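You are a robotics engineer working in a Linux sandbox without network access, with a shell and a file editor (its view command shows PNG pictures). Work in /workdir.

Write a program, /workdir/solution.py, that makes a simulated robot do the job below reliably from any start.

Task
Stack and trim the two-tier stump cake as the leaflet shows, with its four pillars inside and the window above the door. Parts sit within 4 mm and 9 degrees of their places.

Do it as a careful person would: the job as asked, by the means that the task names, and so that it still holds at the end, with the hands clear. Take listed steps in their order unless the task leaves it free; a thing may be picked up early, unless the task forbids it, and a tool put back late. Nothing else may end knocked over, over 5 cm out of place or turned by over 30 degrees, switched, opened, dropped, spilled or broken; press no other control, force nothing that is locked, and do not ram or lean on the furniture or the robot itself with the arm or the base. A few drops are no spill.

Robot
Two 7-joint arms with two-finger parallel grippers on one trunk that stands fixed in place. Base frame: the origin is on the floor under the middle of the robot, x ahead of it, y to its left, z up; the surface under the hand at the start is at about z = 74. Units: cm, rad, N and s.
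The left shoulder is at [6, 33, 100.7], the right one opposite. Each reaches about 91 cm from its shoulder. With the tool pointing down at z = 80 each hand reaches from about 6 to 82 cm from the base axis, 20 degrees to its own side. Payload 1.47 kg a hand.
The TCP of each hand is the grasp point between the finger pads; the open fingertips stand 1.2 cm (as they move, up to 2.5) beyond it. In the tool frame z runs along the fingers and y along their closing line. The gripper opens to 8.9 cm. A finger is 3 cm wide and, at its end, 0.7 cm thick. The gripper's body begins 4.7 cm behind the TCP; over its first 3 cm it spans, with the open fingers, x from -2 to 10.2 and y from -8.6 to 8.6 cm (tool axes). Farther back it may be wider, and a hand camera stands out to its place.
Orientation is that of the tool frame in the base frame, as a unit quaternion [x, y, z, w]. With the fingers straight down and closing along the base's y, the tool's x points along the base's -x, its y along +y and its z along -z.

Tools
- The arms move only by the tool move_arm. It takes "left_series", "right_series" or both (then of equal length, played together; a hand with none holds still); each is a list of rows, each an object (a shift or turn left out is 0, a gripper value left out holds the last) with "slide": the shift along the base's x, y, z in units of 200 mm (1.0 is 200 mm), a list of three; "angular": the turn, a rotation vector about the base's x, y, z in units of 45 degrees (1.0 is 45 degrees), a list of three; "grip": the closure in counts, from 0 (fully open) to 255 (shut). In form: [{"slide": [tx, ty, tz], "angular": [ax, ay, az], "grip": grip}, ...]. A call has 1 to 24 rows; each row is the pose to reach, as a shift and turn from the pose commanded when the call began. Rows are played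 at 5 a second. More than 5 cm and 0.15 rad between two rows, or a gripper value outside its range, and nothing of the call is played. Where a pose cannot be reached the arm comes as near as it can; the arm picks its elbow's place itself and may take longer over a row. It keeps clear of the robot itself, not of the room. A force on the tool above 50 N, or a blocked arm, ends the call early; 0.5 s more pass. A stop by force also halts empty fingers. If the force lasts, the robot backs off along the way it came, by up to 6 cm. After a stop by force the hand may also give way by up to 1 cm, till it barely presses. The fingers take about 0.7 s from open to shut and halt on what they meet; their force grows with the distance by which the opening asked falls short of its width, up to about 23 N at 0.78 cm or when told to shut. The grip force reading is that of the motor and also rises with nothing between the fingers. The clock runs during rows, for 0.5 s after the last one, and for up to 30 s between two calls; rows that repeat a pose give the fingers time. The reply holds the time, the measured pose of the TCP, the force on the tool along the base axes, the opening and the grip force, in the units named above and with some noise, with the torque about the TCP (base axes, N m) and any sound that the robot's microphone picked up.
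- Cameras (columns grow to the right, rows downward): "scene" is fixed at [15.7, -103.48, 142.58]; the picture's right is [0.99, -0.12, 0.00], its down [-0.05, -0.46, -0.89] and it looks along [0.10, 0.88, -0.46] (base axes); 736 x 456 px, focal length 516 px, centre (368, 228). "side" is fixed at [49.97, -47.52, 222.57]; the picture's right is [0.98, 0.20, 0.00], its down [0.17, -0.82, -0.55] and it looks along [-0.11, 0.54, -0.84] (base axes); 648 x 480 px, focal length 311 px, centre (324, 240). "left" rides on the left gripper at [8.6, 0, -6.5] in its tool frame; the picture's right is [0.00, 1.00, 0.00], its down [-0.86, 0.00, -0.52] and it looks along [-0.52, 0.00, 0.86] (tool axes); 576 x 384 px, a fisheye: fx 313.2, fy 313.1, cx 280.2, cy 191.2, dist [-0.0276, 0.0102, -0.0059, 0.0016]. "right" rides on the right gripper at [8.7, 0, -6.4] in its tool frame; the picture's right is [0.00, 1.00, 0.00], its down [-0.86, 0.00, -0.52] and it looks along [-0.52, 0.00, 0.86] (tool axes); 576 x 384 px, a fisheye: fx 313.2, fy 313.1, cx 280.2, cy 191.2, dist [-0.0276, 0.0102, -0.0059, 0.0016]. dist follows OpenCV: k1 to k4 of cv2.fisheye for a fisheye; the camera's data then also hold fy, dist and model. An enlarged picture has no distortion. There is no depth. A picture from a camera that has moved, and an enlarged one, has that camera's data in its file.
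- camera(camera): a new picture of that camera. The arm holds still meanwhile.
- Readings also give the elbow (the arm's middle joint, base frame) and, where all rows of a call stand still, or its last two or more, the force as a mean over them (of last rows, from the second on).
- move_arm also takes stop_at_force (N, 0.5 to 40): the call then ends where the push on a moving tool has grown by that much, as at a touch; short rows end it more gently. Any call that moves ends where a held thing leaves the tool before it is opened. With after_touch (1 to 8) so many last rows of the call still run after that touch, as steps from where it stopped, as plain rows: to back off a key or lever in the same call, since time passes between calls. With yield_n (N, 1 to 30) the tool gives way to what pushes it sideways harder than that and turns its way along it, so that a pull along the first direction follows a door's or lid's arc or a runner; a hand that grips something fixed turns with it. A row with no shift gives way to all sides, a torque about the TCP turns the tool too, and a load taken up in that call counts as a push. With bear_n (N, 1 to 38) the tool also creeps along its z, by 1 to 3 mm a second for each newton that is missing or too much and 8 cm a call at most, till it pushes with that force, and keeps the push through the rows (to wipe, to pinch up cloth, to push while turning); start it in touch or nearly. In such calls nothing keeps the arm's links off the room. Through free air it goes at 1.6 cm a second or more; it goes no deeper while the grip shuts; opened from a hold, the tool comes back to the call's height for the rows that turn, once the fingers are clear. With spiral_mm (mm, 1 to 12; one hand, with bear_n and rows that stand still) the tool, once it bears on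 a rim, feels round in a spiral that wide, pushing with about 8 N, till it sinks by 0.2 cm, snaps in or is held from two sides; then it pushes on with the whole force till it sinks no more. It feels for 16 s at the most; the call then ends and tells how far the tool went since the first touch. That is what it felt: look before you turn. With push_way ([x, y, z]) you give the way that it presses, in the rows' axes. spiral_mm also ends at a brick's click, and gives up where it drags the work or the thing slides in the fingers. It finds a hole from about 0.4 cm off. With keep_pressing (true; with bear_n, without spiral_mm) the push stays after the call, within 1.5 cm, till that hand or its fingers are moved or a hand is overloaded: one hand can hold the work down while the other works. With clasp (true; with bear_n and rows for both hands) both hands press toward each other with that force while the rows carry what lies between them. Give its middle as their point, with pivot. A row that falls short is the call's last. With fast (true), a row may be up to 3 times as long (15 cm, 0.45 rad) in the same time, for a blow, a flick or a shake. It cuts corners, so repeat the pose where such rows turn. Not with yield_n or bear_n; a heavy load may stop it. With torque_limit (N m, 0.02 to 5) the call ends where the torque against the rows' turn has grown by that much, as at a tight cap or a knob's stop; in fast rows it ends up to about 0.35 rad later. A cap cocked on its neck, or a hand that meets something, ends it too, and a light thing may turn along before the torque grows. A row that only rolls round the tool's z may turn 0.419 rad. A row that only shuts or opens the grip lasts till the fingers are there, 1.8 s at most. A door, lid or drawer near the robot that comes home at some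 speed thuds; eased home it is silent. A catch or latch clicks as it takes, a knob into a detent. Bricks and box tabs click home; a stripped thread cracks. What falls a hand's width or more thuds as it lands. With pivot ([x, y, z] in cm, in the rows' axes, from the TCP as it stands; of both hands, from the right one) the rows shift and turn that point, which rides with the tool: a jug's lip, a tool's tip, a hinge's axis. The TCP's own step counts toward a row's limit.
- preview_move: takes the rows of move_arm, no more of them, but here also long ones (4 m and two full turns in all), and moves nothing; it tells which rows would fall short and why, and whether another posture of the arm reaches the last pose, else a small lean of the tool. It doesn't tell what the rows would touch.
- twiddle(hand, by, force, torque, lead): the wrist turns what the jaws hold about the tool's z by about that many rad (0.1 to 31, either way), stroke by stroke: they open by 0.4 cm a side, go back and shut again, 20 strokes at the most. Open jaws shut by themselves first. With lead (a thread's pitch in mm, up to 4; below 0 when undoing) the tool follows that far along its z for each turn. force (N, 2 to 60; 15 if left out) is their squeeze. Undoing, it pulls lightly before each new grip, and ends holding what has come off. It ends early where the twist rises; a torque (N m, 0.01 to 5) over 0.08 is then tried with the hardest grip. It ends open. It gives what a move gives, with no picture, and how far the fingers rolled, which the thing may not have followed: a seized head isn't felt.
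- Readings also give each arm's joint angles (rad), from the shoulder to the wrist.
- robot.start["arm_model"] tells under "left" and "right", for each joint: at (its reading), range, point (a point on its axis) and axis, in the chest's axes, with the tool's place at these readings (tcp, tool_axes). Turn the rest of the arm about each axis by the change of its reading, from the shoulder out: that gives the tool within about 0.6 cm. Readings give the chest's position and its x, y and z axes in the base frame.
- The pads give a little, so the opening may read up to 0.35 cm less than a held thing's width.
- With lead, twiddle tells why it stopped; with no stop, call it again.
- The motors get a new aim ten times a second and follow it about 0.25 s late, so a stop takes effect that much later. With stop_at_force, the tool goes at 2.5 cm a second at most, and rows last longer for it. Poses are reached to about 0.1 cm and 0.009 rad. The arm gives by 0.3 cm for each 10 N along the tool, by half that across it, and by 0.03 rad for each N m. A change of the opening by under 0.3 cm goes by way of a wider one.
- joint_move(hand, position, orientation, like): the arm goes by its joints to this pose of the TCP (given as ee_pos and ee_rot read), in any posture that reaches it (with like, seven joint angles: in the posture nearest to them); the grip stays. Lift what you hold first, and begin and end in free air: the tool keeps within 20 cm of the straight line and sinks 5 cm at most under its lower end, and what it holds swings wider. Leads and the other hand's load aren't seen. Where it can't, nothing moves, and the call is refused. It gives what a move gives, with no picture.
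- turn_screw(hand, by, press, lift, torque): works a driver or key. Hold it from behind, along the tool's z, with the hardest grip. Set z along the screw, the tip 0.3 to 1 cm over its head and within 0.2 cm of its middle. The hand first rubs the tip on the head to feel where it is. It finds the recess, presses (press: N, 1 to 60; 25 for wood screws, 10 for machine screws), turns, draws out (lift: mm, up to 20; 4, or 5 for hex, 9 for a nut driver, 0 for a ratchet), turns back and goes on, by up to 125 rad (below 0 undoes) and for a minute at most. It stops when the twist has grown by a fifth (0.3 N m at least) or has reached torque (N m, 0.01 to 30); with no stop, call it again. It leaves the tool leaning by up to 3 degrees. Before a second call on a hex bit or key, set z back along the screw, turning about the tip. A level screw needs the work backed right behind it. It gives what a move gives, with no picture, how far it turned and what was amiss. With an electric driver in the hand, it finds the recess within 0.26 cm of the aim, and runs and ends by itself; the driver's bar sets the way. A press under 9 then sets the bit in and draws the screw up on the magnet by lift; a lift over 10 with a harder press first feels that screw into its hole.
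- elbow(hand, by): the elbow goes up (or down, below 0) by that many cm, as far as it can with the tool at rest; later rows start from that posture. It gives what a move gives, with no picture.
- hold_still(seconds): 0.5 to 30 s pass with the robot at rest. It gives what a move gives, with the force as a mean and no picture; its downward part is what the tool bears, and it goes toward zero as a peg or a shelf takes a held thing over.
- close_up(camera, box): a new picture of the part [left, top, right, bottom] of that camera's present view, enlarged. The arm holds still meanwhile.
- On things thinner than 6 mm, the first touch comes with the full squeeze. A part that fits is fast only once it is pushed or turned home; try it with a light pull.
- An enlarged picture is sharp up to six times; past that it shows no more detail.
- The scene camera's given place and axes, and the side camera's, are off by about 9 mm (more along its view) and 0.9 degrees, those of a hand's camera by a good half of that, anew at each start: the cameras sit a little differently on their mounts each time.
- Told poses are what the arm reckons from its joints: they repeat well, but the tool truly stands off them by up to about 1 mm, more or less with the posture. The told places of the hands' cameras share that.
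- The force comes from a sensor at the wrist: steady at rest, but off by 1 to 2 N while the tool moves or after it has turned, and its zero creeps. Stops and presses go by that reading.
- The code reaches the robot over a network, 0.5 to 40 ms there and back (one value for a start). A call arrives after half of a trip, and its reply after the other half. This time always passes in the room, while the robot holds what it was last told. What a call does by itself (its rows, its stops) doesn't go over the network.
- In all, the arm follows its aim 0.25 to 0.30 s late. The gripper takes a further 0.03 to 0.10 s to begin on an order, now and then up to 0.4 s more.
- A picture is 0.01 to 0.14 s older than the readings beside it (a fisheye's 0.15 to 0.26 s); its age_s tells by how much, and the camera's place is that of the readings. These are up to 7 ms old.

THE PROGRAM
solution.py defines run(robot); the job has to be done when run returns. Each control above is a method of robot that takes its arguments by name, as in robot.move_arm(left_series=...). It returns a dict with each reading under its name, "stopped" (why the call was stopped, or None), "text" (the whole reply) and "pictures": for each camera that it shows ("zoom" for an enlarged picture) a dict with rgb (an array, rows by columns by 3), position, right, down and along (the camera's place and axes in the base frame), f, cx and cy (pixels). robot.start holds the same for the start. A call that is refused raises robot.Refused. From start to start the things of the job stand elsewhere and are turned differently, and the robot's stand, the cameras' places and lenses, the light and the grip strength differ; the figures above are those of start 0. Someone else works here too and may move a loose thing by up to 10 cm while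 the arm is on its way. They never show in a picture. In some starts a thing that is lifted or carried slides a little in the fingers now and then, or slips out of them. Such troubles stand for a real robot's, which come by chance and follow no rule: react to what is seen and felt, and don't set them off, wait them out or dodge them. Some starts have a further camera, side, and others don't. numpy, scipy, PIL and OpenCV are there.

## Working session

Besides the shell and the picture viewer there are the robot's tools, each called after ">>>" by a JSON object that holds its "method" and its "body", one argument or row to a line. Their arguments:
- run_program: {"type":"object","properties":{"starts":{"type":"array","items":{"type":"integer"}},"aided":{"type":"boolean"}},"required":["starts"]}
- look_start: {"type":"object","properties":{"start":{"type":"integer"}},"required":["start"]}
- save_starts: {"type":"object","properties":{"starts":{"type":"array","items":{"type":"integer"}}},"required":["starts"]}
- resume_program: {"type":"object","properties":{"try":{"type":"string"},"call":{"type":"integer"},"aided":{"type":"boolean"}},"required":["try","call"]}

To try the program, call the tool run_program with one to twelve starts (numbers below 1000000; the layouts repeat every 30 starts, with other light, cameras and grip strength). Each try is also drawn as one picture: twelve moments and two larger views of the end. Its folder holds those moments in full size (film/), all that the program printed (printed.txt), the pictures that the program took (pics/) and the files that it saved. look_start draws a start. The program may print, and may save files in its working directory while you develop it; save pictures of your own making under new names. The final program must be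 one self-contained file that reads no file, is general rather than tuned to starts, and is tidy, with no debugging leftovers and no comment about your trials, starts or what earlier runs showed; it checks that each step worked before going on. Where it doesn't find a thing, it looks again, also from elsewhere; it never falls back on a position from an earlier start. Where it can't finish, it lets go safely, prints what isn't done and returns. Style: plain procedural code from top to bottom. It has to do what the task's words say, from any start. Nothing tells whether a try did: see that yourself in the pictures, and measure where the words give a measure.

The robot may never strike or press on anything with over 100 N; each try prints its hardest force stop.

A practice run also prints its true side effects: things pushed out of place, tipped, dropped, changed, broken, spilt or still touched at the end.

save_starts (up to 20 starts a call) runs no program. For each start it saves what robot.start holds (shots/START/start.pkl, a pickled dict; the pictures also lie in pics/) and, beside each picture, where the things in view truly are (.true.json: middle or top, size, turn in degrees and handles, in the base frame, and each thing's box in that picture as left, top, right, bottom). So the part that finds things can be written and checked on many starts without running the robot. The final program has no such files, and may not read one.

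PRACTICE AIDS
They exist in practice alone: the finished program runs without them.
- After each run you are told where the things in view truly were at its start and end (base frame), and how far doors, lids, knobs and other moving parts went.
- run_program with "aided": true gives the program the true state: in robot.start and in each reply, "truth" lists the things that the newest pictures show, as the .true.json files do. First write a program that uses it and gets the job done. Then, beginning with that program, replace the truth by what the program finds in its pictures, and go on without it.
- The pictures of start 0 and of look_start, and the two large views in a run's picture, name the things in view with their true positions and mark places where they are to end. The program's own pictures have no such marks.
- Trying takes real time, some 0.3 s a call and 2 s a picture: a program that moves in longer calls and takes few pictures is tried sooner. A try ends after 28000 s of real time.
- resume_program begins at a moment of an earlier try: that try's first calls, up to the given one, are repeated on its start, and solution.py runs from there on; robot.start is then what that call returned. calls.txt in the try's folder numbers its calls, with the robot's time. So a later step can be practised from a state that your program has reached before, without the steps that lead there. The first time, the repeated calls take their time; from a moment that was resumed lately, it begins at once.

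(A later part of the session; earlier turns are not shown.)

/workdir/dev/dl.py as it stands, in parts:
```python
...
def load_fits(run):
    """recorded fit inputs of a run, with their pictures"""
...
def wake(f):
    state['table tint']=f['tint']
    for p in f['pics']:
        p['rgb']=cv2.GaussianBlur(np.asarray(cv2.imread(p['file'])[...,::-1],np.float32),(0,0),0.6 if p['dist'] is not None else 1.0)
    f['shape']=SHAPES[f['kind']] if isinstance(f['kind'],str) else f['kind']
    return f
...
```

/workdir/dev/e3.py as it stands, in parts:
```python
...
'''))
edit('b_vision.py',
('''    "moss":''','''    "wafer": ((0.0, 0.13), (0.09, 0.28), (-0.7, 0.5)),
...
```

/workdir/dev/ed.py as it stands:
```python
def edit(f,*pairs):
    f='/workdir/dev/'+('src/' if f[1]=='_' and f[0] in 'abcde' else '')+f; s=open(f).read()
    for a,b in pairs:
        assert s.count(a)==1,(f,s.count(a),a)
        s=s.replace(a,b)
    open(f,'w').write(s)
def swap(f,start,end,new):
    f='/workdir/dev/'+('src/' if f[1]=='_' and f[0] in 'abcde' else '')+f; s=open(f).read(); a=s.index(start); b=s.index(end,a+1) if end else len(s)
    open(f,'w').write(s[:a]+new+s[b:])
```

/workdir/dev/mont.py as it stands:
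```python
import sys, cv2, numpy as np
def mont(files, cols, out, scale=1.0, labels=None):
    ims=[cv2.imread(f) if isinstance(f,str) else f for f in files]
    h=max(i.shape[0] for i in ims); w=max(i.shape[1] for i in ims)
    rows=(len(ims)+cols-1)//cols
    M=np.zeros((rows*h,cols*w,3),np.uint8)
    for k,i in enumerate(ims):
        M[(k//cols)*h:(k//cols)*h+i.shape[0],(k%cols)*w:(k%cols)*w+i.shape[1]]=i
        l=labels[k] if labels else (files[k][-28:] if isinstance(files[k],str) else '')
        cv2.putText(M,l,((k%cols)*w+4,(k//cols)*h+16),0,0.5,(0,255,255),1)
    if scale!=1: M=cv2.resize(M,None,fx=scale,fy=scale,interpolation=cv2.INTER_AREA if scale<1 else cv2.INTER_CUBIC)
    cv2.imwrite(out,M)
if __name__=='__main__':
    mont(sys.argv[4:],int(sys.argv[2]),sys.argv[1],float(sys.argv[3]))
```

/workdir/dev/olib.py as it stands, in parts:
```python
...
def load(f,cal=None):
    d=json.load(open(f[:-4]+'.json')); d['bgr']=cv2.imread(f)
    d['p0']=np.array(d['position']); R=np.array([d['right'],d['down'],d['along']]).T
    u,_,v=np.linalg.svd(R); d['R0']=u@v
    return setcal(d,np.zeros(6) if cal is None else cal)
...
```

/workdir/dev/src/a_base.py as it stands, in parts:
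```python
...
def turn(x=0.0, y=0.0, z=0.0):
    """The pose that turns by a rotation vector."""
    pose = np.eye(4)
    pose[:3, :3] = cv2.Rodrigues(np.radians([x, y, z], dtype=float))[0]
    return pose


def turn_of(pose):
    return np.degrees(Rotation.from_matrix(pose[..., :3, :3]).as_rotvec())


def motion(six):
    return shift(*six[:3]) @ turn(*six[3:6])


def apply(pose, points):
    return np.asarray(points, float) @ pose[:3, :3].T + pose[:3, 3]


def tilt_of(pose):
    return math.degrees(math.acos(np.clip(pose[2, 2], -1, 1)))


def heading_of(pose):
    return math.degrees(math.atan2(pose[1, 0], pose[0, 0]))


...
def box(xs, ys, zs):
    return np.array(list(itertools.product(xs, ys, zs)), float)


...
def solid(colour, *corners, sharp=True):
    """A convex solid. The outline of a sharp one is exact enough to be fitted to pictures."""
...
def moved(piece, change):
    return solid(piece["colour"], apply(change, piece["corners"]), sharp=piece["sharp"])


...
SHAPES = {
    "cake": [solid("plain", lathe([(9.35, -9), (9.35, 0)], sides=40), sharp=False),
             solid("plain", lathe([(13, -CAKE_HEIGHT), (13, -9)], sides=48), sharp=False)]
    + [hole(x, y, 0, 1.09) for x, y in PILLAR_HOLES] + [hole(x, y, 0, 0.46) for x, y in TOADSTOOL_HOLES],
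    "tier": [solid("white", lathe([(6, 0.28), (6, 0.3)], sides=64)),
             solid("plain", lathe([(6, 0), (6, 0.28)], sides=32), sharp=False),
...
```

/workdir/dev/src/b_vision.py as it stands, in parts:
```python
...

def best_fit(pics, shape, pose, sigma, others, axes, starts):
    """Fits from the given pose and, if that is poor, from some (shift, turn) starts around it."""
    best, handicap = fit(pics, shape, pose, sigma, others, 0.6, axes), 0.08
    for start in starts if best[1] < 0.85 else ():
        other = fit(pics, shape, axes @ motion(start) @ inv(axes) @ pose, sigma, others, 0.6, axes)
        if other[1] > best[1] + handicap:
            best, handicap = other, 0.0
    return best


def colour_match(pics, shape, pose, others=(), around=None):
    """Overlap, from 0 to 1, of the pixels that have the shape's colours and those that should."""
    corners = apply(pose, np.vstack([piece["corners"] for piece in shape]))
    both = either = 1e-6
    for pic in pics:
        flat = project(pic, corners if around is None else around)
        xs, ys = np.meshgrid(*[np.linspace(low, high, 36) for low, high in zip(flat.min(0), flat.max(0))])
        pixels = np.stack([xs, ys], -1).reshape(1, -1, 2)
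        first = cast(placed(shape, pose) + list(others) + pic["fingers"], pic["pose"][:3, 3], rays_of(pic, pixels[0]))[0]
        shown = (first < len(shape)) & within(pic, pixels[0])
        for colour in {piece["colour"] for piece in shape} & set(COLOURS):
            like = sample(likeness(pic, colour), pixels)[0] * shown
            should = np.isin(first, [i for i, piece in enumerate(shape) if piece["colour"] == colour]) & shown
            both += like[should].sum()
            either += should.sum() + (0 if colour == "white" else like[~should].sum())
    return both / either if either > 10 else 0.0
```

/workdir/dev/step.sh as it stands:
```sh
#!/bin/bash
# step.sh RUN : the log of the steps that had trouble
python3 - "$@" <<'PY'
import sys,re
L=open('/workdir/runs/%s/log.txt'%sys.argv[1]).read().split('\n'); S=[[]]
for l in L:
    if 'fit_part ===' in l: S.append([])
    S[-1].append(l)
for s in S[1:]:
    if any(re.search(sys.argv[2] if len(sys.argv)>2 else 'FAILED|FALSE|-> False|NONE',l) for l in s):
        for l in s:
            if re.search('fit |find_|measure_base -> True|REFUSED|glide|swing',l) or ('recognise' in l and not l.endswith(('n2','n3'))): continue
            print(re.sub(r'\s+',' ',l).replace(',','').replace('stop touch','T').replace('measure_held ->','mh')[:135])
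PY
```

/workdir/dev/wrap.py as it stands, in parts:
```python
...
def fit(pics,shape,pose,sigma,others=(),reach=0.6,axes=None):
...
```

```bash
cd /workdir/dev; cat > t44.py <<'E'
# door measure_held offline
from dl import *
import re
def held_fit(pic,shape,pose0,others,axes,mode):
    pose, support = fit([pic], shape, pose0, (0.04, 0.1, 0.04, 0.4, 0.4, 1), others, 0.3, axes)
    slid = norm((inv(axes) @ pose @ inv(pose0) @ axes)[[0, 2], 3]) > 0.15
    tag='t%.2f'%support
    if slid or support < 0.8:
        starts = [(x, 0, z, 0, pitch, 0) for x, z, pitch in ((0, 0.6, 0), (0, 1.2, 0), (0.6, 0, 0), (-0.6, 0, 0), (0, 0, 10), (0, 0, -10))]
        if mode==0:
            loose = best_fit([pic], shape, pose0, (0.2, 0.1, 0.4, 1, 5, 3), others, axes, starts)
        else:
            F=[fit([pic], shape, axes @ motion(s) @ inv(axes) @ pose0, (0.2, 0.1, 0.4, 1, 5, 3), others, 0.6, axes) for s in [(0,)*6]+starts]
            tag+=' '+' '.join('%.0f:%.2f'%(turn_of(inv(axes)@p@inv(pose0)@axes)[1],q) for p,q in F)
            loose=max(F,key=lambda f:f[1]-norm(turn_of(f[0]@inv(pose0)))/200)
        if loose[1] > support + (0 if slid else 0.08):
            pose, support = loose
    return pose,support,tag
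base=SHAPES['door']
variants={'old':(base,0),'all':(base,1),
 'top':(base+[solid("plain", box((-1.9, 1.9), (-2.66, -1.06), (-2.07, -2.06)))],1)}
res={k:[] for k in variants}
for run in sorted(glob.glob('/workdir/runs/02[0-2]_*')+glob.glob('/workdir/runs/017_*')):
    run=os.path.basename(run)
    try: fits=load_fits(run)
    except Exception as e: print(run,e); continue
    calls,_=pickle.load(open('/workdir/runs/%s/calls.pkl'%run,'rb'))
    lastn=-100; cnt=0
    for f in fits:
        if f['who']!='measure_held' or isinstance(f['kind'],str) or f['kind'][0]['colour']!='teal': continue
        cnt=cnt+1 if f['n']-lastn<7 else 0
        lastn=f['n']
        if cnt>0: continue
        wake(f); T=calls[f['n']-1][2]['truth']; T=T['things'] if isinstance(T,dict) else T
        t=min((t for t in T if 'door' in t['name']),key=lambda t:norm(f['pose'][:3,3]-t['centre']))
        share=np.ptp(f['shape'][0]['corners'][:,0])/3.56
        out=[]
        for k,(shape,mode) in variants.items():
            sh=[moved(p,np.diag([share,1,1,1])) for p in shape]
            P,q,tag=held_fit(f['pics'][0],sh,f['pose'],f['others'],f['axes'],mode)
            e=apply(P,(0,0,-.1))-t['centre']; res[k].append((*e,tilt_of(P)-t['tilt'],q))
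            out.append('%s %s dt%.0f %s'%(k,e.round(2),tilt_of(P)-t['tilt'],tag))
        if any(len(o.split())>8 or abs(r[-1][3])>3 for o,r in zip(out,res.values())): print(run,f['n'],t['tilt'],*out,sep='\n   ' )
for k,v in res.items(): v=np.array(v); print(k,len(v),v.mean(0),v.std(0),np.median(v[:,4]))
E
OMP_NUM_THREADS=1 python3 t44.py 2>&1 | tail -70
```

```text
   top [-0.03 -0.11  0.03] dt-1 t0.79 -3:0.78 -3:0.80 -1:0.71 -12:0.95 10:0.74 -1:0.74 -4:0.79
017_start8
   443
   17
   old [ 0.74 -0.08 -0.26] dt-17 t0.72
   all [ 0.88 -0.06 -0.42] dt-9 t0.72 -8:0.76 -8:0.80 7:0.67 -14:0.79 11:0.70 -0:0.74 -10:0.78
   top [ 0.1  -0.09  0.02] dt-1 t0.76 -5:0.73 -7:0.69 -0:0.63 -16:0.93 10:0.71 -1:0.79 -11:0.75
017_start8
   457
   5
   old [ 0.33 -0.06 -0.3 ] dt-2 t0.71
   all [ 0.01 -0.03 -0.02] dt0 t0.71 -3:0.82 -3:0.78 1:0.69 -6:0.87 1:0.69 -2:0.77 -5:0.83
   top [ 0.   -0.02 -0.01] dt0 t0.64 -5:0.81 -4:0.79 1:0.71 -5:0.94 2:0.77 -4:0.82 -5:0.80
017_start8
   470
   4
   old [ 0.34 -0.06 -0.3 ] dt-2 t0.68
   all [ 0.32 -0.04 -0.25] dt-1 t0.68 -2:0.85 -1:0.80 3:0.60 -5:0.88 2:0.77 -0:0.80 -3:0.88
   top [ 0.12 -0.06  0.02] dt3 t0.69 -3:0.86 -1:0.85 -3:0.66 -5:0.88 3:0.76 -1:0.87 -7:0.91
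020_start32
   283
   1
   old [-0.02  0.09  0.2 ] dt-1 t0.80
   all [-0.04  0.09  0.21] dt-0 t0.80 0:1.00 0:1.00 1:0.59 -0:1.00 4:0.77 1:1.00 -1:1.00
   top [0.21 0.03 0.04] dt-1 t0.82
021_start47
   405
   0
   old [ 0.33 -0.18 -0.25] dt20 t0.62
   all [-0.03 -0.2   0.02] dt2 t0.62 20:0.97 1:0.98 1:0.97 0:0.96 4:0.60 3:0.98 -10:0.66
   top [-0.03 -0.2   0.02] dt3 t0.64 3:0.97 3:0.98 3:0.98 3:0.99 1:0.58 4:0.98 -9:0.69
021_start47
   462
   15
   old [-0.07 -0.16  0.06] dt-4 t0.69
   all [-0.07 -0.16  0.04] dt-6 t0.69 -11:0.99 -11:0.99 -0:0.69 -12:0.99 5:0.69 -9:0.99 8:0.94
   top [-0.09 -0.16  0.05] dt-5 t0.74 -11:0.97 -11:0.96 5:0.63 -11:0.99 5:0.81 -9:0.95 9:0.87
021_start48
   731
   1
   old [-0.02  0.09  0.06] dt-1 t0.96
   all [0.01 0.09 0.06] dt-1 t0.96 0:0.96 0:0.66 1:0.61 1:0.85 0:0.96 1:0.96 -1:0.96
   top [-0.01  0.08  0.06] dt-1 t0.97 2:0.96 1:0.72 2:0.69 -3:0.82 1:0.97 2:0.96 1:0.97
022_start76
   242
   1
   old [-0.14 -0.02  0.02] dt-1 t0.73
   all [-0.14 -0.02  0.02] dt-1 t0.73 -0:1.00 -0:1.00 4:0.62 -1:0.98 17:0.98 1:0.96 -2:0.98
   top [-0.11 -0.02 -0.  ] dt0 t0.74 2:0.98 1:0.99 19:0.71 -5:0.79 -1:0.78 2:0.97 1:0.98
022_start79
   238
   4
   old [ 0.34  0.14 -0.19] dt13 t0.69
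   all [-0.02  0.14  0.06] dt-2 t0.69 16:0.92 -2:1.00 -2:1.00 -3:0.97 4:0.60 17:0.94 -9:0.69
   top [0.   0.14 0.04] dt-4 t0.72 16:0.84 -1:0.99 -1:0.99 -6:0.92 -2:0.62 17:0.86 -11:0.70
022_start79
   306
   21
   old [-0.01  0.12 -0.12] dt-21 t0.91
   all [-0.01  0.12 -0.12] dt-21 t0.91
   top [-0.01  0.12 -0.13] dt-21 t0.87
022_start79
   373
   22
   old [-0.08  0.03 -0.13] dt-19 t0.53
   all [-0.06  0.01  0.05] dt-4 t0.53 3:0.90 2:0.87 -19:0.99 3:0.90 -0:0.57 7:0.87 1:0.89
   top [-0.07 -0.07 -0.17] dt-16 t0.57 4:0.86 6:0.89 -9:0.83 5:0.88 -0:0.59 7:0.87 -8:0.58
old 59 [ 0.1   -0.019 -0.009 -1.717  0.933] [0.217 0.101 0.153 5.966 0.078] 0.9763916730880737
all 59 [ 0.074 -0.017 -0.012 -1.789  0.94 ] [0.229 0.1   0.202 4.046 0.07 ] 0.9777501821517944
top 59 [ 0.042 -0.019  0.012 -1.471  0.945] [0.154 0.099 0.151 4.024 0.06 ] 0.9818511605262756
```

```bash
cd /workdir/dev; cat > t45.py <<'E'
# door grasp/sits fits offline, with and without the step's top
from dl import *
base=SHAPES['door']
variants={'old':base,'top':base+[solid("plain", box((-1.9, 1.9), (-2.66, -1.06), (-2.07, -2.06)))]}
res={}
for run in sorted(glob.glob('/workdir/runs/02[0-2]_*')):
    run=os.path.basename(run)
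    fits=load_fits(run)
    calls,_=pickle.load(open('/workdir/runs/%s/calls.pkl'%run,'rb'))
    for f in fits:
        if f['kind']!='door' if isinstance(f['kind'],str) else True: continue
        wake(f); T=calls[f['n']-1][2]['truth']; T=T['things'] if isinstance(T,dict) else T
        t=min((t for t in T if 'door' in t['name']),key=lambda t:norm(f['pose'][:3,3]-t['centre']))
        for k,shape in variants.items():
            P,q=fit(f['pics'],shape,f['pose'],f['sigma'],f['others'],f['reach'],f['axes'])
            e=(apply(P,(0,0,-.1))-t['centre'])@(turn(z=heading_of(P))[:3,:3]); res.setdefault((f['who'],k),[]).append((*e,tilt_of(P)-t['tilt'],q))
for k,v in sorted(res.items()):
    v=np.array(v); v=v[norm(v[:,:3],axis=1)<2]; print(k,len(v),v.mean(0),v.std(0),np.sort(v[:,4])[:4])
E
OMP_NUM_THREADS=1 python3 t45.py 2>&1 | tail -70; sed -n 1,437p src/d_find.py | sed -n 1,260p
```

```text
('grasp+', 'old') 43 [0.011 0.031 0.004 0.701 0.976] [0.086 0.08  0.057 0.404 0.056] [0.748 0.785 0.803 0.944]
('grasp+', 'top') 43 [0.012 0.023 0.001 0.717 0.932] [0.09  0.085 0.058 0.455 0.066] [0.62  0.785 0.81  0.86 ]
('sits+', 'old') 45 [ 0.012 -0.002  0.047  0.737  0.945] [0.081 0.186 0.159 0.593 0.075] [0.746 0.772 0.773 0.785]
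('sits+', 'top') 45 [ 0.015 -0.126  0.119  0.998  0.884] [0.083 0.161 0.115 0.67  0.088] [0.678 0.678 0.759 0.767]


# ---------------------------------------------------------------- finding the things

CELL = 0.2
HOLES = {"cake": [(PILLAR_HOLES, 1.09), (TOADSTOOL_HOLES, 0.46)], "tier": [(CANDLE_HOLES, 0.625)]}
# For each look of a loose part: the turns in which it can rest, and the usual area of its first colour.
RESTING = {
    "door": [turn(x=angle) for angle in (0, -43, 112)] + [turn(y=angle) for angle in (-90, 90)],
    "fungus": [turn()],
    "upturned": [turn(y=180)],
    "toadstool": [turn(x=73), turn(), turn(x=160)],
    "candle": [turn(x=90)],
    "pillar": [turn(x=90)],
}
AREAS = {"door": 14.0, "fungus": 5.5, "upturned": 4.0, "toadstool": 5.5}


def add_thing(kind, pose=None, shape=None, base=None):
    thing = dict(kind=kind, pose=pose, shape=shape or SHAPES[kind], base=base,
                 held=None, done=False, rough=False, lost=None, moves=0, misses=[])
    state["things"].append(thing)
    return thing


def things_of(*kinds):
    return [thing for thing in state["things"] if thing["kind"] in kinds]


def move_thing(thing, pose):
    """Gives a thing a new pose and takes along what stands on it."""
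    for rider in state["things"]:
        if rider["base"] is thing:
            move_thing(rider, pose @ inv(thing["pose"]) @ rider["pose"])
    thing["pose"] = pose


def grid_of(xs, ys, cell=CELL):
    x, y = np.meshgrid(np.arange(*xs, cell), np.arange(*ys, cell))
    return np.stack([x, y, 0 * x], -1)


def from_above(pic, image, grid, height, bodies=()):
    """A picture's image laid on a level plane, and where that plane is in plain sight."""
    points, eye = grid + (0, 0, height), pic["pose"][:3, 3]
    pixels, sights = project(pic, points), (points[::3, ::3] - eye).reshape(-1, 3)
    lengths = norm(sights, axis=1)
    free = cast(pic["fingers"] + list(bodies), eye, sights / lengths[:, None])[1] > lengths - 0.5
    free = free.reshape(points[::3, ::3].shape[:2]).repeat(3, 0).repeat(3, 1)[:grid.shape[0], :grid.shape[1]]
    return sample(image, pixels), free & within(pic, pixels)


def mean_of(layers, least=1):
    """The mean of (image, in sight) pairs, counting at least so many of them."""
    return sum(image * seen for image, seen in layers) / np.maximum(sum(seen * 1.0 for _, seen in layers), least)


def colour_map(pics, colour, grid, heights, bodies=()):
    return mean_of([from_above(pic, likeness(pic, colour), grid, z, bodies) for pic in pics for z in heights])


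def hole_map(pics, radius, grid, height):
    """How much each place on a plane looks like a dark hole of a radius."""
    disc = cv2.getStructuringElement(cv2.MORPH_ELLIPSE, (2 * round(radius / CELL) + 5,) * 2)
    layers = []
    for pic in pics:
        bright, seen = from_above(pic, np.log(pic["rgb"][..., 0] + 12), grid, height)
        darker = cv2.morphologyEx(bright, cv2.MORPH_BLACKHAT, disc).clip(0, 0.9)
        layers.append((cv2.GaussianBlur(darker, (0, 0), 0.55 * radius / CELL), seen))
    return np.sqrt(mean_of(layers))


def best_match(layers, grid, yaws):
    """The level pose at which the (map, spots, weight) layers have the highest mean, and that mean."""
    best, pad, (rows, columns) = (-1.0, None), round(10 / CELL), grid.shape[:2]
    padded = [np.pad(image * weight / len(spots), pad).astype(np.float32) for image, spots, weight in layers]
    for yaw in yaws:
        total = np.zeros((rows, columns), np.float32)
        for image, (_, spots, _) in zip(padded, layers):
            for i, j in np.round(np.array(spots) @ turn(z=yaw)[:2, :2].T / CELL + pad).astype(int):
                total += image[j:j + rows, i:i + columns]
        if total.max() > best[0]:
            best = total.max(), shift(*grid.reshape(-1, 3)[total.argmax()]) @ turn(z=yaw)
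    return best[1], best[0] / sum(weight for _, _, weight in layers)


def find_tier(kind, pics, grid, heights, yaws=np.arange(0, 360, 2.5)):
    """The large or the small tier by the pattern of its holes, with its top at one of some heights."""
    found = []
    for height in heights:
        layers = [(hole_map(pics, radius, grid, height), spots, len(spots)) for spots, radius in HOLES[kind]]
        if kind == "tier":
            moss = cv2.dilate(colour_map(pics, "moss", grid, [height]), np.ones((3, 3)))
            layers.append((moss, lathe([(3.95, 0)], sides=16)[:, :2], 2))
        pose, score = best_match(layers, grid, yaws)
        found.append((shift(z=height - (TIER_HEIGHT if kind == "tier" else 0)) @ pose, score))
    return max(found, key=lambda entry: entry[1])


def find_rack(pics, grid, rack):
    """The rack, by what stands in it and by its empty holes. None if it isn't seen."""
    riders = [thing for thing in state["things"] if thing["base"] is rack]
    bodies, table = obstacles(rack, *riders), state["table"]
    layers = [(np.maximum(colour_map(pics, SHAPES[kind][0]["colour"], grid, table + np.array(heights), bodies),
                          hole_map(pics, radius, grid, table + RACK_TOP)), RACK_PLACES[kind], weight)
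              for kind, heights, radius, weight in (("pillar", (4, 6, 8), 1.05, 2), ("candle", (3.5, 5, 6.3), 0.55, 3))]
    pose, score = best_match(layers, grid, np.arange(0, 360, 2.0))
    shape = rack["shape"] + [moved(piece, inv(rack["pose"]) @ thing["pose"]) for thing in riders for piece in thing["shape"]]
    return fit(pics, shape, shift(z=table) @ pose, (1, 1, 0.01, 0.03, 0.03, 3), bodies)[0] if score > 0.35 else None


def find_leaflet(pics, cake):
    """The middle of the leaflet's lower edge: where a white sheet, 42 wide, begins behind the cake."""
    x, y = cake["pose"][:2, 3]
    grid = grid_of((x + 5, x + 40), (y - 40, y + 40), 0.5)
    layers = [from_above(pic, likeness(pic, "white"), grid, state["table"], obstacles(*things_of("room"))) for pic in pics]
    vote = np.where(np.any([seen for _, seen in layers], axis=0), np.minimum(mean_of(layers) - 0.25, 0.25), 0.0)
    sheet = np.zeros((97, 17))
    sheet[6:-6, 2:8], sheet[6:-6, 8:] = -1, 0.7
    sheet[:6, 8:] = sheet[-6:, 8:] = -2
    scores = ndimage.correlate(vote, sheet, mode="constant")[50:-50, 14:-14]
    return shift(*grid[50:-50, 14:-14].reshape(-1, 3)[scores.argmax()][:2], state["table"])


def find_boards(pics, grid):
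    """The flat marble boards, as low slabs that the fingers should keep off."""
    bodies = obstacles(*things_of("board", "door", "fungus", "toadstool"))
    grey = colour_map(pics, "white", grid, [state["table"] + 0.8], bodies) > 0.45
    grey = cv2.morphologyEx(grey.astype(np.uint8), cv2.MORPH_CLOSE, np.ones((5, 5)))
    grey = cv2.morphologyEx(grey, cv2.MORPH_OPEN, cv2.getStructuringElement(cv2.MORPH_ELLIPSE, (13, 13)))
    boards = []
    for contour in cv2.findContours(grey, cv2.RETR_EXTERNAL, cv2.CHAIN_APPROX_SIMPLE)[0]:
        (i, j), sides, yaw = cv2.minAreaRect(contour)
        a, b = (np.array(sides) + 1) * CELL / 2
        if 4 < min(a, b) < 6.5 and max(a, b) < 14:
            pose = shift(grid[0, 0, 0] + i * CELL, grid[0, 0, 1] + j * CELL, state["table"]) @ turn(z=yaw)
            boards.append((pose, [solid("board", box((-a, a), (-b, b), (0, 0.8)))]))
    return boards


def on_table(point, margin=0.0):
    """Whether a point is over the part of the table that the arms can serve."""
    return margin - 44 < point[0] - things_of("room")[0]["pose"][0, 3] < 19.5 - margin and abs(point[1]) < 72 - margin


def blobs(pic, kind):
    """Places of the patches in a picture that have the colour and about the size of a loose part."""
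    patches = cv2.morphologyEx((likeness(pic, SHAPES[kind][0]["colour"]) > 0.5).astype(np.uint8),
                               cv2.MORPH_OPEN, np.ones((2, 2) if pic["dist"] is not None else (5, 5)))
    count, _, sizes, middles = cv2.connectedComponentsWithStats(patches)
    if count < 2:
        return []
    eye, rays = pic["pose"][:3, 3], rays_of(pic, middles[1:])
    bodies = obstacles(*[thing for thing in things_of(*RESTING) if not thing["done"] and not thing["base"]])
    first, far = cast(bodies + pic["fingers"], eye, rays)
    found = []
    for thing in things_of(kind):
        if thing["done"] or thing["base"]:
            first[norm(np.cross(rays, apply(thing["pose"], thing["shape"][0]["middle"]) - eye), axis=1) < 2] = -1
    for ray, index, distance, pixels in zip(rays, first, far, sizes[1:, cv2.CC_STAT_AREA]):
        if 0 <= index < len(bodies) and bodies[index][1]["colour"] in ("table", "board", "plain", "dark"):
            distance -= (2.5 if kind == "door" else 1.2) / max(0.3, -ray[2])
            share = pixels * (distance / pic["f"][0]) ** 2 / AREAS[kind]
            if 0.2 < share < 1.9 and on_table(eye + ray * distance):
                found.append((eye + ray * distance, min(share, 1.0)))
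    return found


def sightings(pics, kind):
    """The places where pictures show a loose part that isn't yet done, the likeliest first."""
    groups = []
    for point, weight in sorted((blob for pic in pics for blob in blobs(pic, kind)), key=lambda blob: -blob[1]):
        group = next((group for group in groups if norm(group[0][0][:2] - point[:2]) < 3), None)
        if group is None:
            groups.append([(point, weight)])
        else:
            group.append((point, weight))
    groups.sort(key=lambda group: -sum(weight ** 2 for _, weight in group))
    return [np.average([point for point, _ in group], 0, [weight for _, weight in group]) for group in groups]


def ground_of(grid, bodies):
    """A grid laid over the tops of some solids and into the rack's holes."""
    eye, rack = np.array([50, 0, 1e4]), things_of("rack")[0]
    sights = (grid + (0, 0, state["table"]) - eye).reshape(-1, 3)
    rays = sights / norm(sights, axis=1, keepdims=True)
    tops = (eye[2] + rays[:, 2] * cast(bodies, eye, rays)[1]).clip(state["table"]).reshape(grid.shape[:2])
    for place in apply(rack["pose"], [(x, y, 0) for places in RACK_PLACES.values() for x, y in places]):
        tops[(norm(grid[..., :2] - place[:2], axis=2) < 1.4) & (tops < place[2] + RACK_TOP + 0.1)] = place[2] + RACK_FLOOR
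    return np.dstack([grid[..., :2], tops])


def circling(image, radius):
    """A map's values at eight places around each of its cells."""
    return [np.roll(image, (j, i), (0, 1)) for i, j in np.round(lathe([(radius / CELL, 0)], sides=8)[:, :2]).astype(int)]


def find_standing(kind, pics, grid):
    """The (pose, score) of places where a pillar's bright rim or a candle's shaft shows that it stands on end."""
    bodies, total, views = obstacles(), 0, 0
    ground = ground_of(grid, bodies)
    for pic in pics:
        if kind == "pillar":
            white, seen = from_above(pic, likeness(pic, "white"), ground, 9.15, bodies)
            bright = from_above(pic, np.log(pic["rgb"].mean(2) + 12), ground, 9.15)[0]
            rim, white = (circling(cv2.dilate(image, np.ones((2, 2))), 0.8) for image in (bright, white))
            score = ((np.min(rim, 0) - np.max(circling(bright, 0.25), 0)) / 0.6).clip(0, 1) * np.mean(white, 0)
        else:
            layers = [from_above(pic, likeness(pic, "yellow", True), ground, z, bodies) for z in (2.6, 3.9, 5.2, 6.5)]
            shaft, seen = mean_of(layers), np.all([seen for _, seen in layers], 0)
            score = (shaft - np.mean(circling(shaft, 1.2), 0)).clip(0)
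        total, views = total + cv2.dilate(score * seen, np.ones((3, 3))), views + seen
    scores = cv2.blur(total / np.sqrt(np.maximum(views, 2)), (3, 3)) / 1.6
    peaks = (scores == ndimage.maximum_filter(scores, 15)) & (scores > 0.33)
    return [(shift(*place), score) for place, score in zip(ground[peaks], scores[peaks])
            if clearance(place[None] + (0, 0, 4), bodies) > 0.2]


def find_lying(kind, pics, grid):
    """The (pose, score) of places where a narrow bar of a pillar's or a candle's colour shows that it lies."""
    shape, bodies, found = SHAPES[kind], obstacles(), []
    radius, _, length = shape[0]["corners"].max(0)
    disc = cv2.getStructuringElement(cv2.MORPH_ELLIPSE, (2 * round(radius / CELL) + 7,) * 2)
    along = list(itertools.product(np.linspace(-0.45, 0.45, 9) * length, (-radius / 2, radius / 2)))
    beyond = [(-0.7 * length, 0), (0.7 * length, 0)]
    for height in state["table"] + radius + np.array([0, 1, 2, RACK_TOP, CAKE_HEIGHT]):
        layers = []
        for pic in pics:
            blue, seen = from_above(pic, np.log(pic["rgb"][..., 2] + 12), grid, height, bodies)
            ridge = cv2.morphologyEx(blue, cv2.MORPH_TOPHAT if kind == "pillar" else cv2.MORPH_BLACKHAT, disc)
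            layers.append(((ridge / 0.4).clip(0, 1) * from_above(pic, likeness(pic, shape[0]["colour"]), grid, height)[0], seen))
        bars = mean_of(layers, 2)
        for _ in range(2):
            place, score = best_match([(bars, along, 1.5), (bars, beyond, -0.5)], grid, range(0, 180, 6))
            bars[norm(grid - place[:3, 3], axis=2) < length / 2] = 0
            pose = shift(z=height) @ place @ turn(y=90) @ shift(z=-length / 2)
            pose, support = fit(pics, shape, pose, (1, 1, 1, 15, 15, 1), bodies)
            if score * support ** 0.5 > 0.4 and clearance(apply(pose, [shape[0]["middle"]]), bodies) > 0:
                found.append((level_spin(kind, pose), score * support ** 0.5))
    return found


def afloat(shape, pose, slack):
    """1 for a pose that keeps a shape above the table, within slack, and less for one that sinks it."""
    return math.exp(min(0, corners_of(shape, pose)[:, 2].min() + slack - state["table"]) / 2)


def level_spin(kind, pose):
    """A round part's pose, spun about its own axis so that its y axis is level."""
    if kind in ("door", "fungus", "tier") or not 15 < tilt_of(pose) < 172:
        return pose
    return pose @ turn(z=math.degrees(math.atan2(pose[2, 1], pose[2, 0])))


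def recognise(thing, look, pics, middle):
    """The pose of a loose part whose coloured piece is at about middle, and how well it fits."""
    shape, others = SHAPES[look], obstacles(thing, *things_of("room", "board"))
    around, guesses = middle + box(*[(-4.5, 4.5)] * 2, (-1, 1)), []
    for rest in RESTING[look]:
        poses = [shift(*middle) @ turn(z=yaw) @ rest @ shift(*-shape[0]["middle"]) for yaw in range(0, 360, 15)]
```

```bash
cd /workdir/dev; python3 - <<'E'
s=open('t44.py').read()
head=s[:s.index("base=SHAPES['door']")]
open('t46.py','w').write(head+'''
_MID={'door':('door',(0,0,-.1)),'fungus':('fungus',(0,-.125,.15)),'toadstool':('toadstool',(0,0,.92)),'pillar':('pillar',(0,0,4.575)),'tier':('small',(0,0,2.65)),'candle':('candle',(0,0,3.75))}
K={'teal':'door','orange':'fungus','red':'toadstool','yellow':'candle'}
for run in sorted(glob.glob('/workdir/runs/02[0-2]_*'))[int(sys.argv[1])::2]:
    run=os.path.basename(run)
    fits=load_fits(run)
    calls,_=pickle.load(open('/workdir/runs/%s/calls.pkl'%run,'rb'))
    loose={f['n'] for f in fits if f['who']=='measure_held+'}
    for f in fits:
        if f['who']!='measure_held' or f['n'] not in loose: continue
        wake(f); T=calls[f['n']-1][2]['truth']; T=T['things'] if isinstance(T,dict) else T
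        kind=K.get(f['shape'][0]['colour'],'pillar' if len(f['shape'])==3 else 'tier')
        c=apply(f['pose'],_MID[kind][1])
        t=min((t for t in T if _MID[kind][0] in t['name']),key=lambda t:norm(c-t['centre']),default=None)
        if t is None: continue
        out=[]; E=[]
        for mode in (0,1):
            P,q,tag=held_fit(f['pics'][0],f['shape'],f['pose'],f['others'],f['axes'],mode)
            e=apply(P,_MID[kind][1])-t['centre']; E.append((norm(e),tilt_of(P)-t['tilt']))
            out.append('%.2f dt%.0f q%.2f'%(norm(e),tilt_of(P)-t['tilt'],q))
        print(run,f['n'],kind,'DIFF' if abs(E[0][0]-E[1][0])>.06 or abs(E[0][1]-E[1][1])>2 else 'same',*out,sep=' | ')
''')
E
(OMP_NUM_THREADS=1 python3 t46.py 0 > /tmp/a0.txt 2>&1 &  OMP_NUM_THREADS=1 python3 t46.py 1 > /tmp/a1.txt 2>&1; wait); cat /tmp/a0.txt /tmp/a1.txt | grep -v same | head -40; cat /tmp/a0.txt /tmp/a1.txt | grep same | awk -F'|' '{print $3}' | sort | uniq -c;  cat /tmp/a0.txt /tmp/a1.txt | grep same | awk -F'|' '{split($6,a," "); if (a[1]>0.3) print}'
```

```text
021_start35 | 592 | fungus | DIFF | 0.23 dt-0 q1.00 | 0.16 dt-1 q1.00
021_start48 | 475 | tier | DIFF | 0.31 dt2 q0.82 | 0.23 dt0 q0.87
022_start61 | 400 | toadstool | DIFF | 0.28 dt-0 q0.88 | 0.41 dt-0 q0.90
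022_start64 | 516 | toadstool | DIFF | 0.05 dt0 q0.77 | 0.36 dt3 q0.85
022_start76 | 389 | toadstool | DIFF | 0.24 dt-3 q0.73 | 0.12 dt-0 q0.81
022_start76 | 418 | toadstool | DIFF | 0.27 dt2 q0.90 | 0.24 dt-1 q0.94
020_start33 | 441 | toadstool | DIFF | 0.08 dt0 q0.84 | 0.38 dt-0 q0.90
020_start42 | 211 | tier | DIFF | 0.10 dt-1 q0.78 | 0.16 dt-1 q0.83
020_start42 | 216 | tier | DIFF | 0.18 dt-2 q0.78 | 0.11 dt1 q0.79
021_start47 | 405 | door | DIFF | 0.46 dt20 q0.95 | 0.21 dt2 q0.98
021_start47 | 462 | door | DIFF | 0.19 dt-4 q0.99 | 0.18 dt-6 q0.99
021_start47 | 611 | fungus | DIFF | 0.27 dt-0 q0.99 | 0.19 dt-0 q0.99
022_start65 | 374 | fungus | DIFF | 0.12 dt0 q0.99 | 0.06 dt-0 q1.00
022_start65 | 488 | toadstool | DIFF | 0.20 dt2 q0.87 | 0.34 dt2 q0.90
022_start77 | 390 | toadstool | DIFF | 0.08 dt1 q0.80 | 0.26 dt2 q0.83
022_start79 | 238 | door | DIFF | 0.41 dt13 q0.92 | 0.16 dt-2 q1.00
022_start79 | 242 | door | DIFF | 0.14 dt7 q0.92 | 0.18 dt-1 q1.00
      1  candle 
      5  door 
      9  fungus 
      3  pillar 
     15  tier 
     29  toadstool 
021_start48 | 490 | tier | same | 0.34 dt-0 q0.93 | 0.34 dt-0 q0.93
021_start48 | 494 | tier | same | 0.43 dt-1 q0.91 | 0.43 dt-1 q0.92
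021_start48 | 498 | tier | same | 0.55 dt-2 q0.95 | 0.55 dt-2 q0.95
021_start48 | 502 | tier | same | 0.84 dt-1 q0.83 | 0.84 dt-1 q0.83
021_start48 | 506 | tier | same | 0.81 dt-15 q0.56 | 0.81 dt-15 q0.56
022_start76 | 463 | toadstool | same | 0.34 dt1 q0.83 | 0.34 dt1 q0.83
020_start33 | 548 | candle | same | 0.33 dt-0 q0.91 | 0.33 dt-0 q0.91
021_start47 | 358 | tier | same | 0.34 dt-1 q0.97 | 0.35 dt-0 q0.98
```

```bash
cd /workdir/dev; cp -r src old/src_0840; python3 - <<'E'
from ed import *
swap('b_vision.py','def best_fit(','def colour_match(','''def best_fit(pics, shape, pose, sigma, others, axes, starts):
    """Fits from the given pose and, if that is poor or turns it much, from some (shift, turn) starts around it."""
    fits = []
    for start in [np.zeros(6)] + starts:
        found, support = fit(pics, shape, axes @ motion(start) @ inv(axes) @ pose, sigma, others, 0.6, axes)
        worth = support - max(0, norm(turn_of(found @ inv(pose))) - 6) / 100
        fits.append((worth - (0.08 if fits else 0), found, support))
        if fits[0][0] >= 0.85:
            break
    return max(fits, key=lambda entry: entry[0])[1:]


''')
E
sed -n '/^def best_fit/,/^def colour_match/p' src/b_vision.py; sed -i 's/for mode in (0,1):/for mode in (0,):/; s/^        print(run,f\[.n.\],kind,.*/        print(run,f["n"],kind,*out,sep=" | ")/' t46.py; (OMP_NUM_THREADS=1 python3 t46.py 0 > /tmp/b0.txt 2>&1 &  OMP_NUM_THREADS=1 python3 t46.py 1 > /tmp/b1.txt 2>&1; wait); paste -d'|' <(cat /tmp/a0.txt /tmp/a1.txt) <(cat /tmp/b0.txt /tmp/b1.txt) | awk -F'|' '{a=$5; b=$10; gsub(/ /,"",a); gsub(/ /,"",b); if (a!=b) print $1,$2,$3,$5,"->",$10}'
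```

```text
def best_fit(pics, shape, pose, sigma, others, axes, starts):
    """Fits from the given pose and, if that is poor or turns it much, from some (shift, turn) starts around it."""
    fits = []
    for start in [np.zeros(6)] + starts:
        found, support = fit(pics, shape, axes @ motion(start) @ inv(axes) @ pose, sigma, others, 0.6, axes)
        worth = support - max(0, norm(turn_of(found @ inv(pose))) - 6) / 100
        fits.append((worth - (0.08 if fits else 0), found, support))
        if fits[0][0] >= 0.85:
            break
    return max(fits, key=lambda entry: entry[0])[1:]


def colour_match(pics, shape, pose, others=(), around=None):
021_start47   405   door   0.46 dt20 q0.95  ->  0.21 dt2 q0.98
022_start79   238   door   0.41 dt13 q0.92  ->  0.16 dt-2 q1.00
022_start79   242   door   0.14 dt7 q0.92  ->  0.18 dt-1 q1.00
```

```bash
cd /workdir/dev; ./step.sh 022_start64 | cut -c1-120 | awk 'NR<=90' | grep -v " T 4 \| T 2.5 " ; echo; ./step.sh 022_start78 | cut -c1-125 | head -70
```

```text
 201 320 fit_part === door
 210 332 recognise -> door [47.62 37.63 76.68] h-144.8 t1.2 0.92 n2
 210 332 plan_for -> left fam0 c3.1 final True w5.0 pick [46.36 39.41 77.6] h125.2 t166.2 put [40.4 -0.32 78.84] h-179.3
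 217 345 grasp -> True open 3.35 gf 18.7 at [47.64 37.55 76.7] h-144.1 t1.3 ERR [-0.06 -0.15 0.0] yaw -144/-144 tilt 1/0
 228 367 mh True ERR [-0.04 -0.03 0.06] yaw -89/-89 tilt 0/1
 233 374 mh True ERR [-0.08 -0.13 0.09] yaw -90/-89 tilt 0/1
 237 380 mh True ERR [-0.07 -0.03 0.1] yaw -89/-89 tilt 0/1
 241 384 mh True ERR [-0.07 -0.11 0.11] yaw -89/-89 tilt 0/1
 245 390 mh True ERR [-0.08 -0.1 0.09] yaw -89/-89 tilt 0/1
 249 394 mh True ERR [-0.07 -0.09 0.11] yaw -89/-89 tilt 0/1
 253 398 mh True ERR [-0.14 -0.07 0.12] yaw -89/-89 tilt 0/1
 257 401 mh True ERR [-0.15 -0.05 0.18] yaw -89/-89 tilt 0/1
 261 405 mh True ERR [-0.11 -0.13 0.08] yaw -89/-89 tilt 0/1
 266 412 mh True ERR [-0.1 -0.05 0.14] yaw -89/-89 tilt 0/1
 270 418 mh True ERR [-0.09 -0.06 0.1] yaw -89/-89 tilt 0/1
 274 422 mh True ERR [-0.13 -0.13 0.08] yaw -89/-89 tilt 0/1
 278 425 mh True ERR [-0.14 -0.12 0.1] yaw -90/-89 tilt 0/1
 283 430 mh True ERR [-0.08 -0.09 0.16] yaw -89/-89 tilt 0/1
 287 436 feel_in -> FAILED
 296 447 mh True ERR [-0.11 -0.12 0.12] yaw -89/-89 tilt 0/1
 299 453 feel_in -> in at [0.02 -2.21 -0.0 -0.1 0.0 0.0]
 305 460 T 3 [40.12 -0.25 78.87] F [0.2 -0.3 -0.7]
 307 462 T 3 [39.99 -0.3 78.78] F [-0.2 1.1 3.4]
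 309 464 push_home -> True end [-0.05 -0.45 0.05 0.0 -0.0 0.1]
 316 472 sits -> FALSE partly [-0.07 -0.46 -0.06 -0.4 -0.4 -0.0] ERR [-0.07 -0.1 0.06] yaw -89/-89 tilt 1/0
 316 472 plan_for -> left fam0 c3.8 final True w5.0 pick [39.93 -0.21 78.85] h-179.3 t165.5 put [40.38 -0.29 78.9] h-179
 324 483 grasp -> True open 3.35 gf 15.7 at [42.16 -0.18 77.96] h-89.4 t0.8 ERR [-0.04 -0.08 0.06] yaw -89/-89 tilt 1/0
 335 499 mh True ERR [-0.04 -0.02 0.09] yaw -89/-89 tilt 0/1
 338 504 feel_in -> in at [-0.0 -2.13 0.03 0.2 0.0 -0.2]
 340 509 T 3 [40.36 -0.29 78.91] F [-1.0 -0.2 0.0]
 340 509 push_home -> True end [0.01 0.02 0.02 -0.0 0.1 0.4]
 347 516 sits -> home [0.02 0.05 -0.12 -1.5 -0.3 0.5] ERR [-0.05 -0.09 0.02] yaw -89/-89 tilt 2/0
 416 633 fit_part === fungus
 427 647 recognise -> fungus [32.89 -9.38 74.58] h38.8 t0.2 0.97 n2
 427 647 plan_for -> right fam0 c2.3 final True w6.0 pick [34.06 -10.83 76.58] h-51.2 t175.8 put [43.98 7.63 82.37] h135
 435 663 grasp -> True open 4.52 gf 11.4 at [32.87 -9.36 74.59] h38.8 t0.3 ERR [-0.05 -0.05 0.04] yaw 39/39 tilt 0/0
 444 679 mh True ERR [0.03 -0.12 -0.1] yaw -135/-135 tilt 0/1
 447 684 feel_in -> in at [-0.03 -2.3 0.01 0.1 0.1 0.0]
 449 688 T 3 [43.97 7.92 82.45] F [-0.8 0.1 0.2]
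 449 688 push_home -> True end [0.04 -0.13 -0.0 0.2 0.2 0.0]
 455 694 sits -> FALSE partly [0.06 -0.29 -0.17 2.2 -0.2 -0.5] ERR [-0.08 -0.11 -0.04] yaw -135/-134 tilt 2/3
 455 694 plan_for -> right fam0 c3.2 final True w6.0 pick [43.76 7.98 82.14] h134.7 t173.8 put [44.04 7.74 82.38] h135.2
 463 707 grasp -> True open 4.52 gf 11.2 at [45.12 6.62 80.23] h-135.3 t2.7 ERR [-0.07 -0.08 -0.03] yaw -135/-134 tilt 3
 471 719 mh True ERR [-0.15 0.01 0.03] yaw -134/-133 tilt 0/4
 476 724 mh True ERR [-0.09 0.02 -0.04] yaw -135/-133 tilt 0/4
 480 729 mh True ERR [-0.17 0.03 0.03] yaw -134/-133 tilt 0/3
 482 733 feel_in -> in at [0.01 -2.26 -0.13 -0.1 0.1 0.0]
 484 737 T 3 [43.94 7.89 82.41] F [-1.0 0.9 -0.6]
 484 737 push_home -> True end [-0.0 -0.12 -0.07 -0.2 0.1 0.0]
 487 740 sits -> home [-0.01 -0.07 -0.09 2.4 -0.3 0.5] ERR [-0.06 -0.07 0.02] yaw -134/-134 tilt 2/3

 201 312 fit_part === door
 212 326 recognise -> door [33.74 13.72 76.76] h167.5 t1.2 0.86 n2
 212 326 plan_for -> right fam0 c2.7 final True w5.0 pick [34.2 15.86 77.67] h77.3 t165.9 put [40.66 5.42 78.93] h179.8 t165.
 221 341 grasp -> False open 5.01 gf 0.1 at [33.74 13.72 76.76] h167.5 t1.2 ERR [-1.46 -5.58 0.06] yaw 168/164 tilt 1/0
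 232 356 inspect -> FALSE
 242 369 inspect -> FALSE
 242 369 take_stock 
 264 396 recognise -> door [35.13 19.24 76.68] h163.8 t1.1 0.66 n3
 264 396 recognise -> fungus [40.82 -11.93 75.41] h-84.4 t4.4 0.36 n3
 264 396 recognise -> upturned [40.74 -12.03 75.37] h90.2 t174.6 0.31 n3
 264 396 recognise -> toadstool [50.51 28.94 75.13] h-4.3 t63.3 0.65 n3
 264 396 recognise -> toadstool [36.95 36.68 74.99] h-20.4 t79.9 0.55 n2
 275 426 recognise -> door [35.16 19.26 76.78] h164.3 t0.6 0.90 n2
 275 426 plan_for -> left fam2 c3.7 final True w5.0 pick [35.7 21.21 77.6] h74.3 t170.3 put [40.84 5.41 78.86] h179.8 t170.0
 289 451 grasp -> True open 3.35 gf 16.8 at [35.11 19.3 76.79] h164.2 t0.7 ERR [-0.09 -0.0 0.09] yaw 164/164 tilt 1/0
 298 470 mh True ERR [-0.02 -0.1 0.09] yaw -90/-90 tilt 0/1
 301 475 feel_in -> in at [0.02 -2.27 0.0 -0.0 0.2 -0.1]
 303 479 T 3 [40.97 5.46 78.88] F [-0.6 0.2 0.0]
 303 479 push_home -> True end [-0.03 0.07 -0.02 -0.3 -0.2 0.0]
 306 482 sits -> home [-0.02 0.02 0.03 0.3 0.1 -0.2] ERR [-0.11 -0.09 0.2] yaw -91/-91 tilt 0/0
 400 660 fit_part === fungus
 412 675 inspect -> FALSE
 418 683 recognise -> upturned [37.0 -41.65 74.66] h129.0 t179.8 0.50 n2
 422 690 recognise -> upturned [37.0 -41.64 74.68] h129.0 t179.8 0.49 n3
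 422 690 plan_for -> right fam37 c12.1 final False w5.7 pick [36.01 -42.43 76.48] h69.0 t179.8 put [36.85 -6.32 76.7] h75.0 t
 431 730 grasp -> True open 4.24 gf 12.9 at [37.01 -41.64 74.68] h129.0 t179.9 ERR [-0.19 0.08 -0.17] yaw 129/-51 tilt 180/0
 433 732 set_down [37.75 -5.42 74.91] h135.0 t180.0
 436 738 mh True ERR [-0.03 -0.05 -0.19] yaw 135/-45 tilt 180/0
 438 743 T 2.5 [36.84 -6.34 76.52] F [0.3 -0.3 0.4]
 450 763 recognise -> upturned [37.72 -5.41 74.64] h134.5 t179.1 0.49 n2
 459 778 recognise -> upturned [37.72 -5.4 74.6] h134.6 t179.1 0.51 n3
 459 778 plan_for -> right fam111 c20.1 final False w5.7 pick [36.82 -6.32 76.59] h-105.4 t179.1 put [57.17 -38.45 76.9] h-60
 468 819 grasp -> True open 4.24 gf 14.4 at [37.76 -5.31 74.61] h134.5 t179.2 ERR [-0.03 0.0 -0.24] yaw 135/-45 tilt 179/0
 470 822 set_down [57.17 -37.18 74.91] h180.0 t180.0
 474 829 mh True ERR [-0.11 0.15 -0.19] yaw 180/0 tilt 180/1
 476 835 T 2.5 [57.2 -38.54 76.68] F [0.0 -0.1 0.0]
 483 844 recognise -> upturned [57.21 -37.37 74.69] h179.8 t179.2 0.45 n2
 486 848 recognise -> upturned [57.18 -37.38 74.62] h-179.9 t179.2 0.45 n3
 486 848 plan_for -> right fam34 c21.4 final False w5.7 pick [57.2 -38.62 76.43] h60.1 t179.2 put [51.17 -44.45 76.7] h60.0 t
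 494 884 grasp -> True open 4.24 gf 13.2 at [57.2 -37.39 74.62] h-179.9 t179.2 ERR [-0.1 -0.01 -0.23] yaw -180/0 tilt 179/0
 496 887 set_down [51.17 -43.18 74.91] h-180.0 t180.0
 498 890 mh True ERR [-0.24 -0.01 -0.22] yaw -180/0 tilt 180/1
 500 895 T 2.5 [51.31 -44.5 76.45] F [-0.3 -0.2 0.2]
 507 904 recognise -> upturned [51.31 -43.09 74.74] h-179.7 t179.0 0.45 n2
 510 908 recognise -> upturned [51.28 -43.09 74.65] h-179.4 t179.2 0.44 n3
 510 908 inspect -> FALSE
 525 931 inspect -> FALSE
 535 946 inspect -> FALSE
 549 966 inspect -> FALSE
 549 966 take_stock 
 570 992 recognise -> fungus [51.27 -43.07 74.86] h0.3 t4.4 0.52 n3
 570 992 recognise -> upturned [51.3 -43.07 74.89] h-176.5 t163.0 0.32 n2
 570 992 recognise -> upturned [48.47 -5.27 77.64] h5.8 t160.4 0.26 n2
 570 992 recognise -> upturned [51.35 -9.46 75.33] h164.5 t151.7 0.20 n2
 570 992 recognise -> toadstool [50.53 28.95 75.16] h-4.3 t63.6 0.51 n3
 578 1009 recognise -> fungus [51.28 -43.1 74.7] h0.4 t0.3 0.97 n2
 578 1009 plan_for -> right fam0 c1.9 final True w6.0 pick [51.3 -44.95 76.71] h-89.6 t176.2 put [44.47 13.25 82.42] h134.2 t
 587 1026 grasp -> True open 4.49 gf 12.5 at [51.3 -43.07 74.7] h0.4 t0.2 ERR [-0.09 0.11 0.15] yaw 0/0 tilt 0/0
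 596 1043 mh True ERR [0.05 -0.16 0.09] yaw -136/-136 tilt 0/0
 599 1048 feel_in -> in at [-0.09 -2.14 0.01 0.0 0.1 -0.3]
 601 1053 T 3 [44.53 13.1 82.47] F [-0.4 0.4 -0.3]
 601 1053 push_home -> True end [0.05 0.13 -0.0 -0.0 0.1 0.2]
 604 1056 sits -> home [0.03 -0.03 -0.05 2.5 -0.3 0.4] ERR [0.0 -0.03 0.13] yaw -135/-135 tilt 2/3
```

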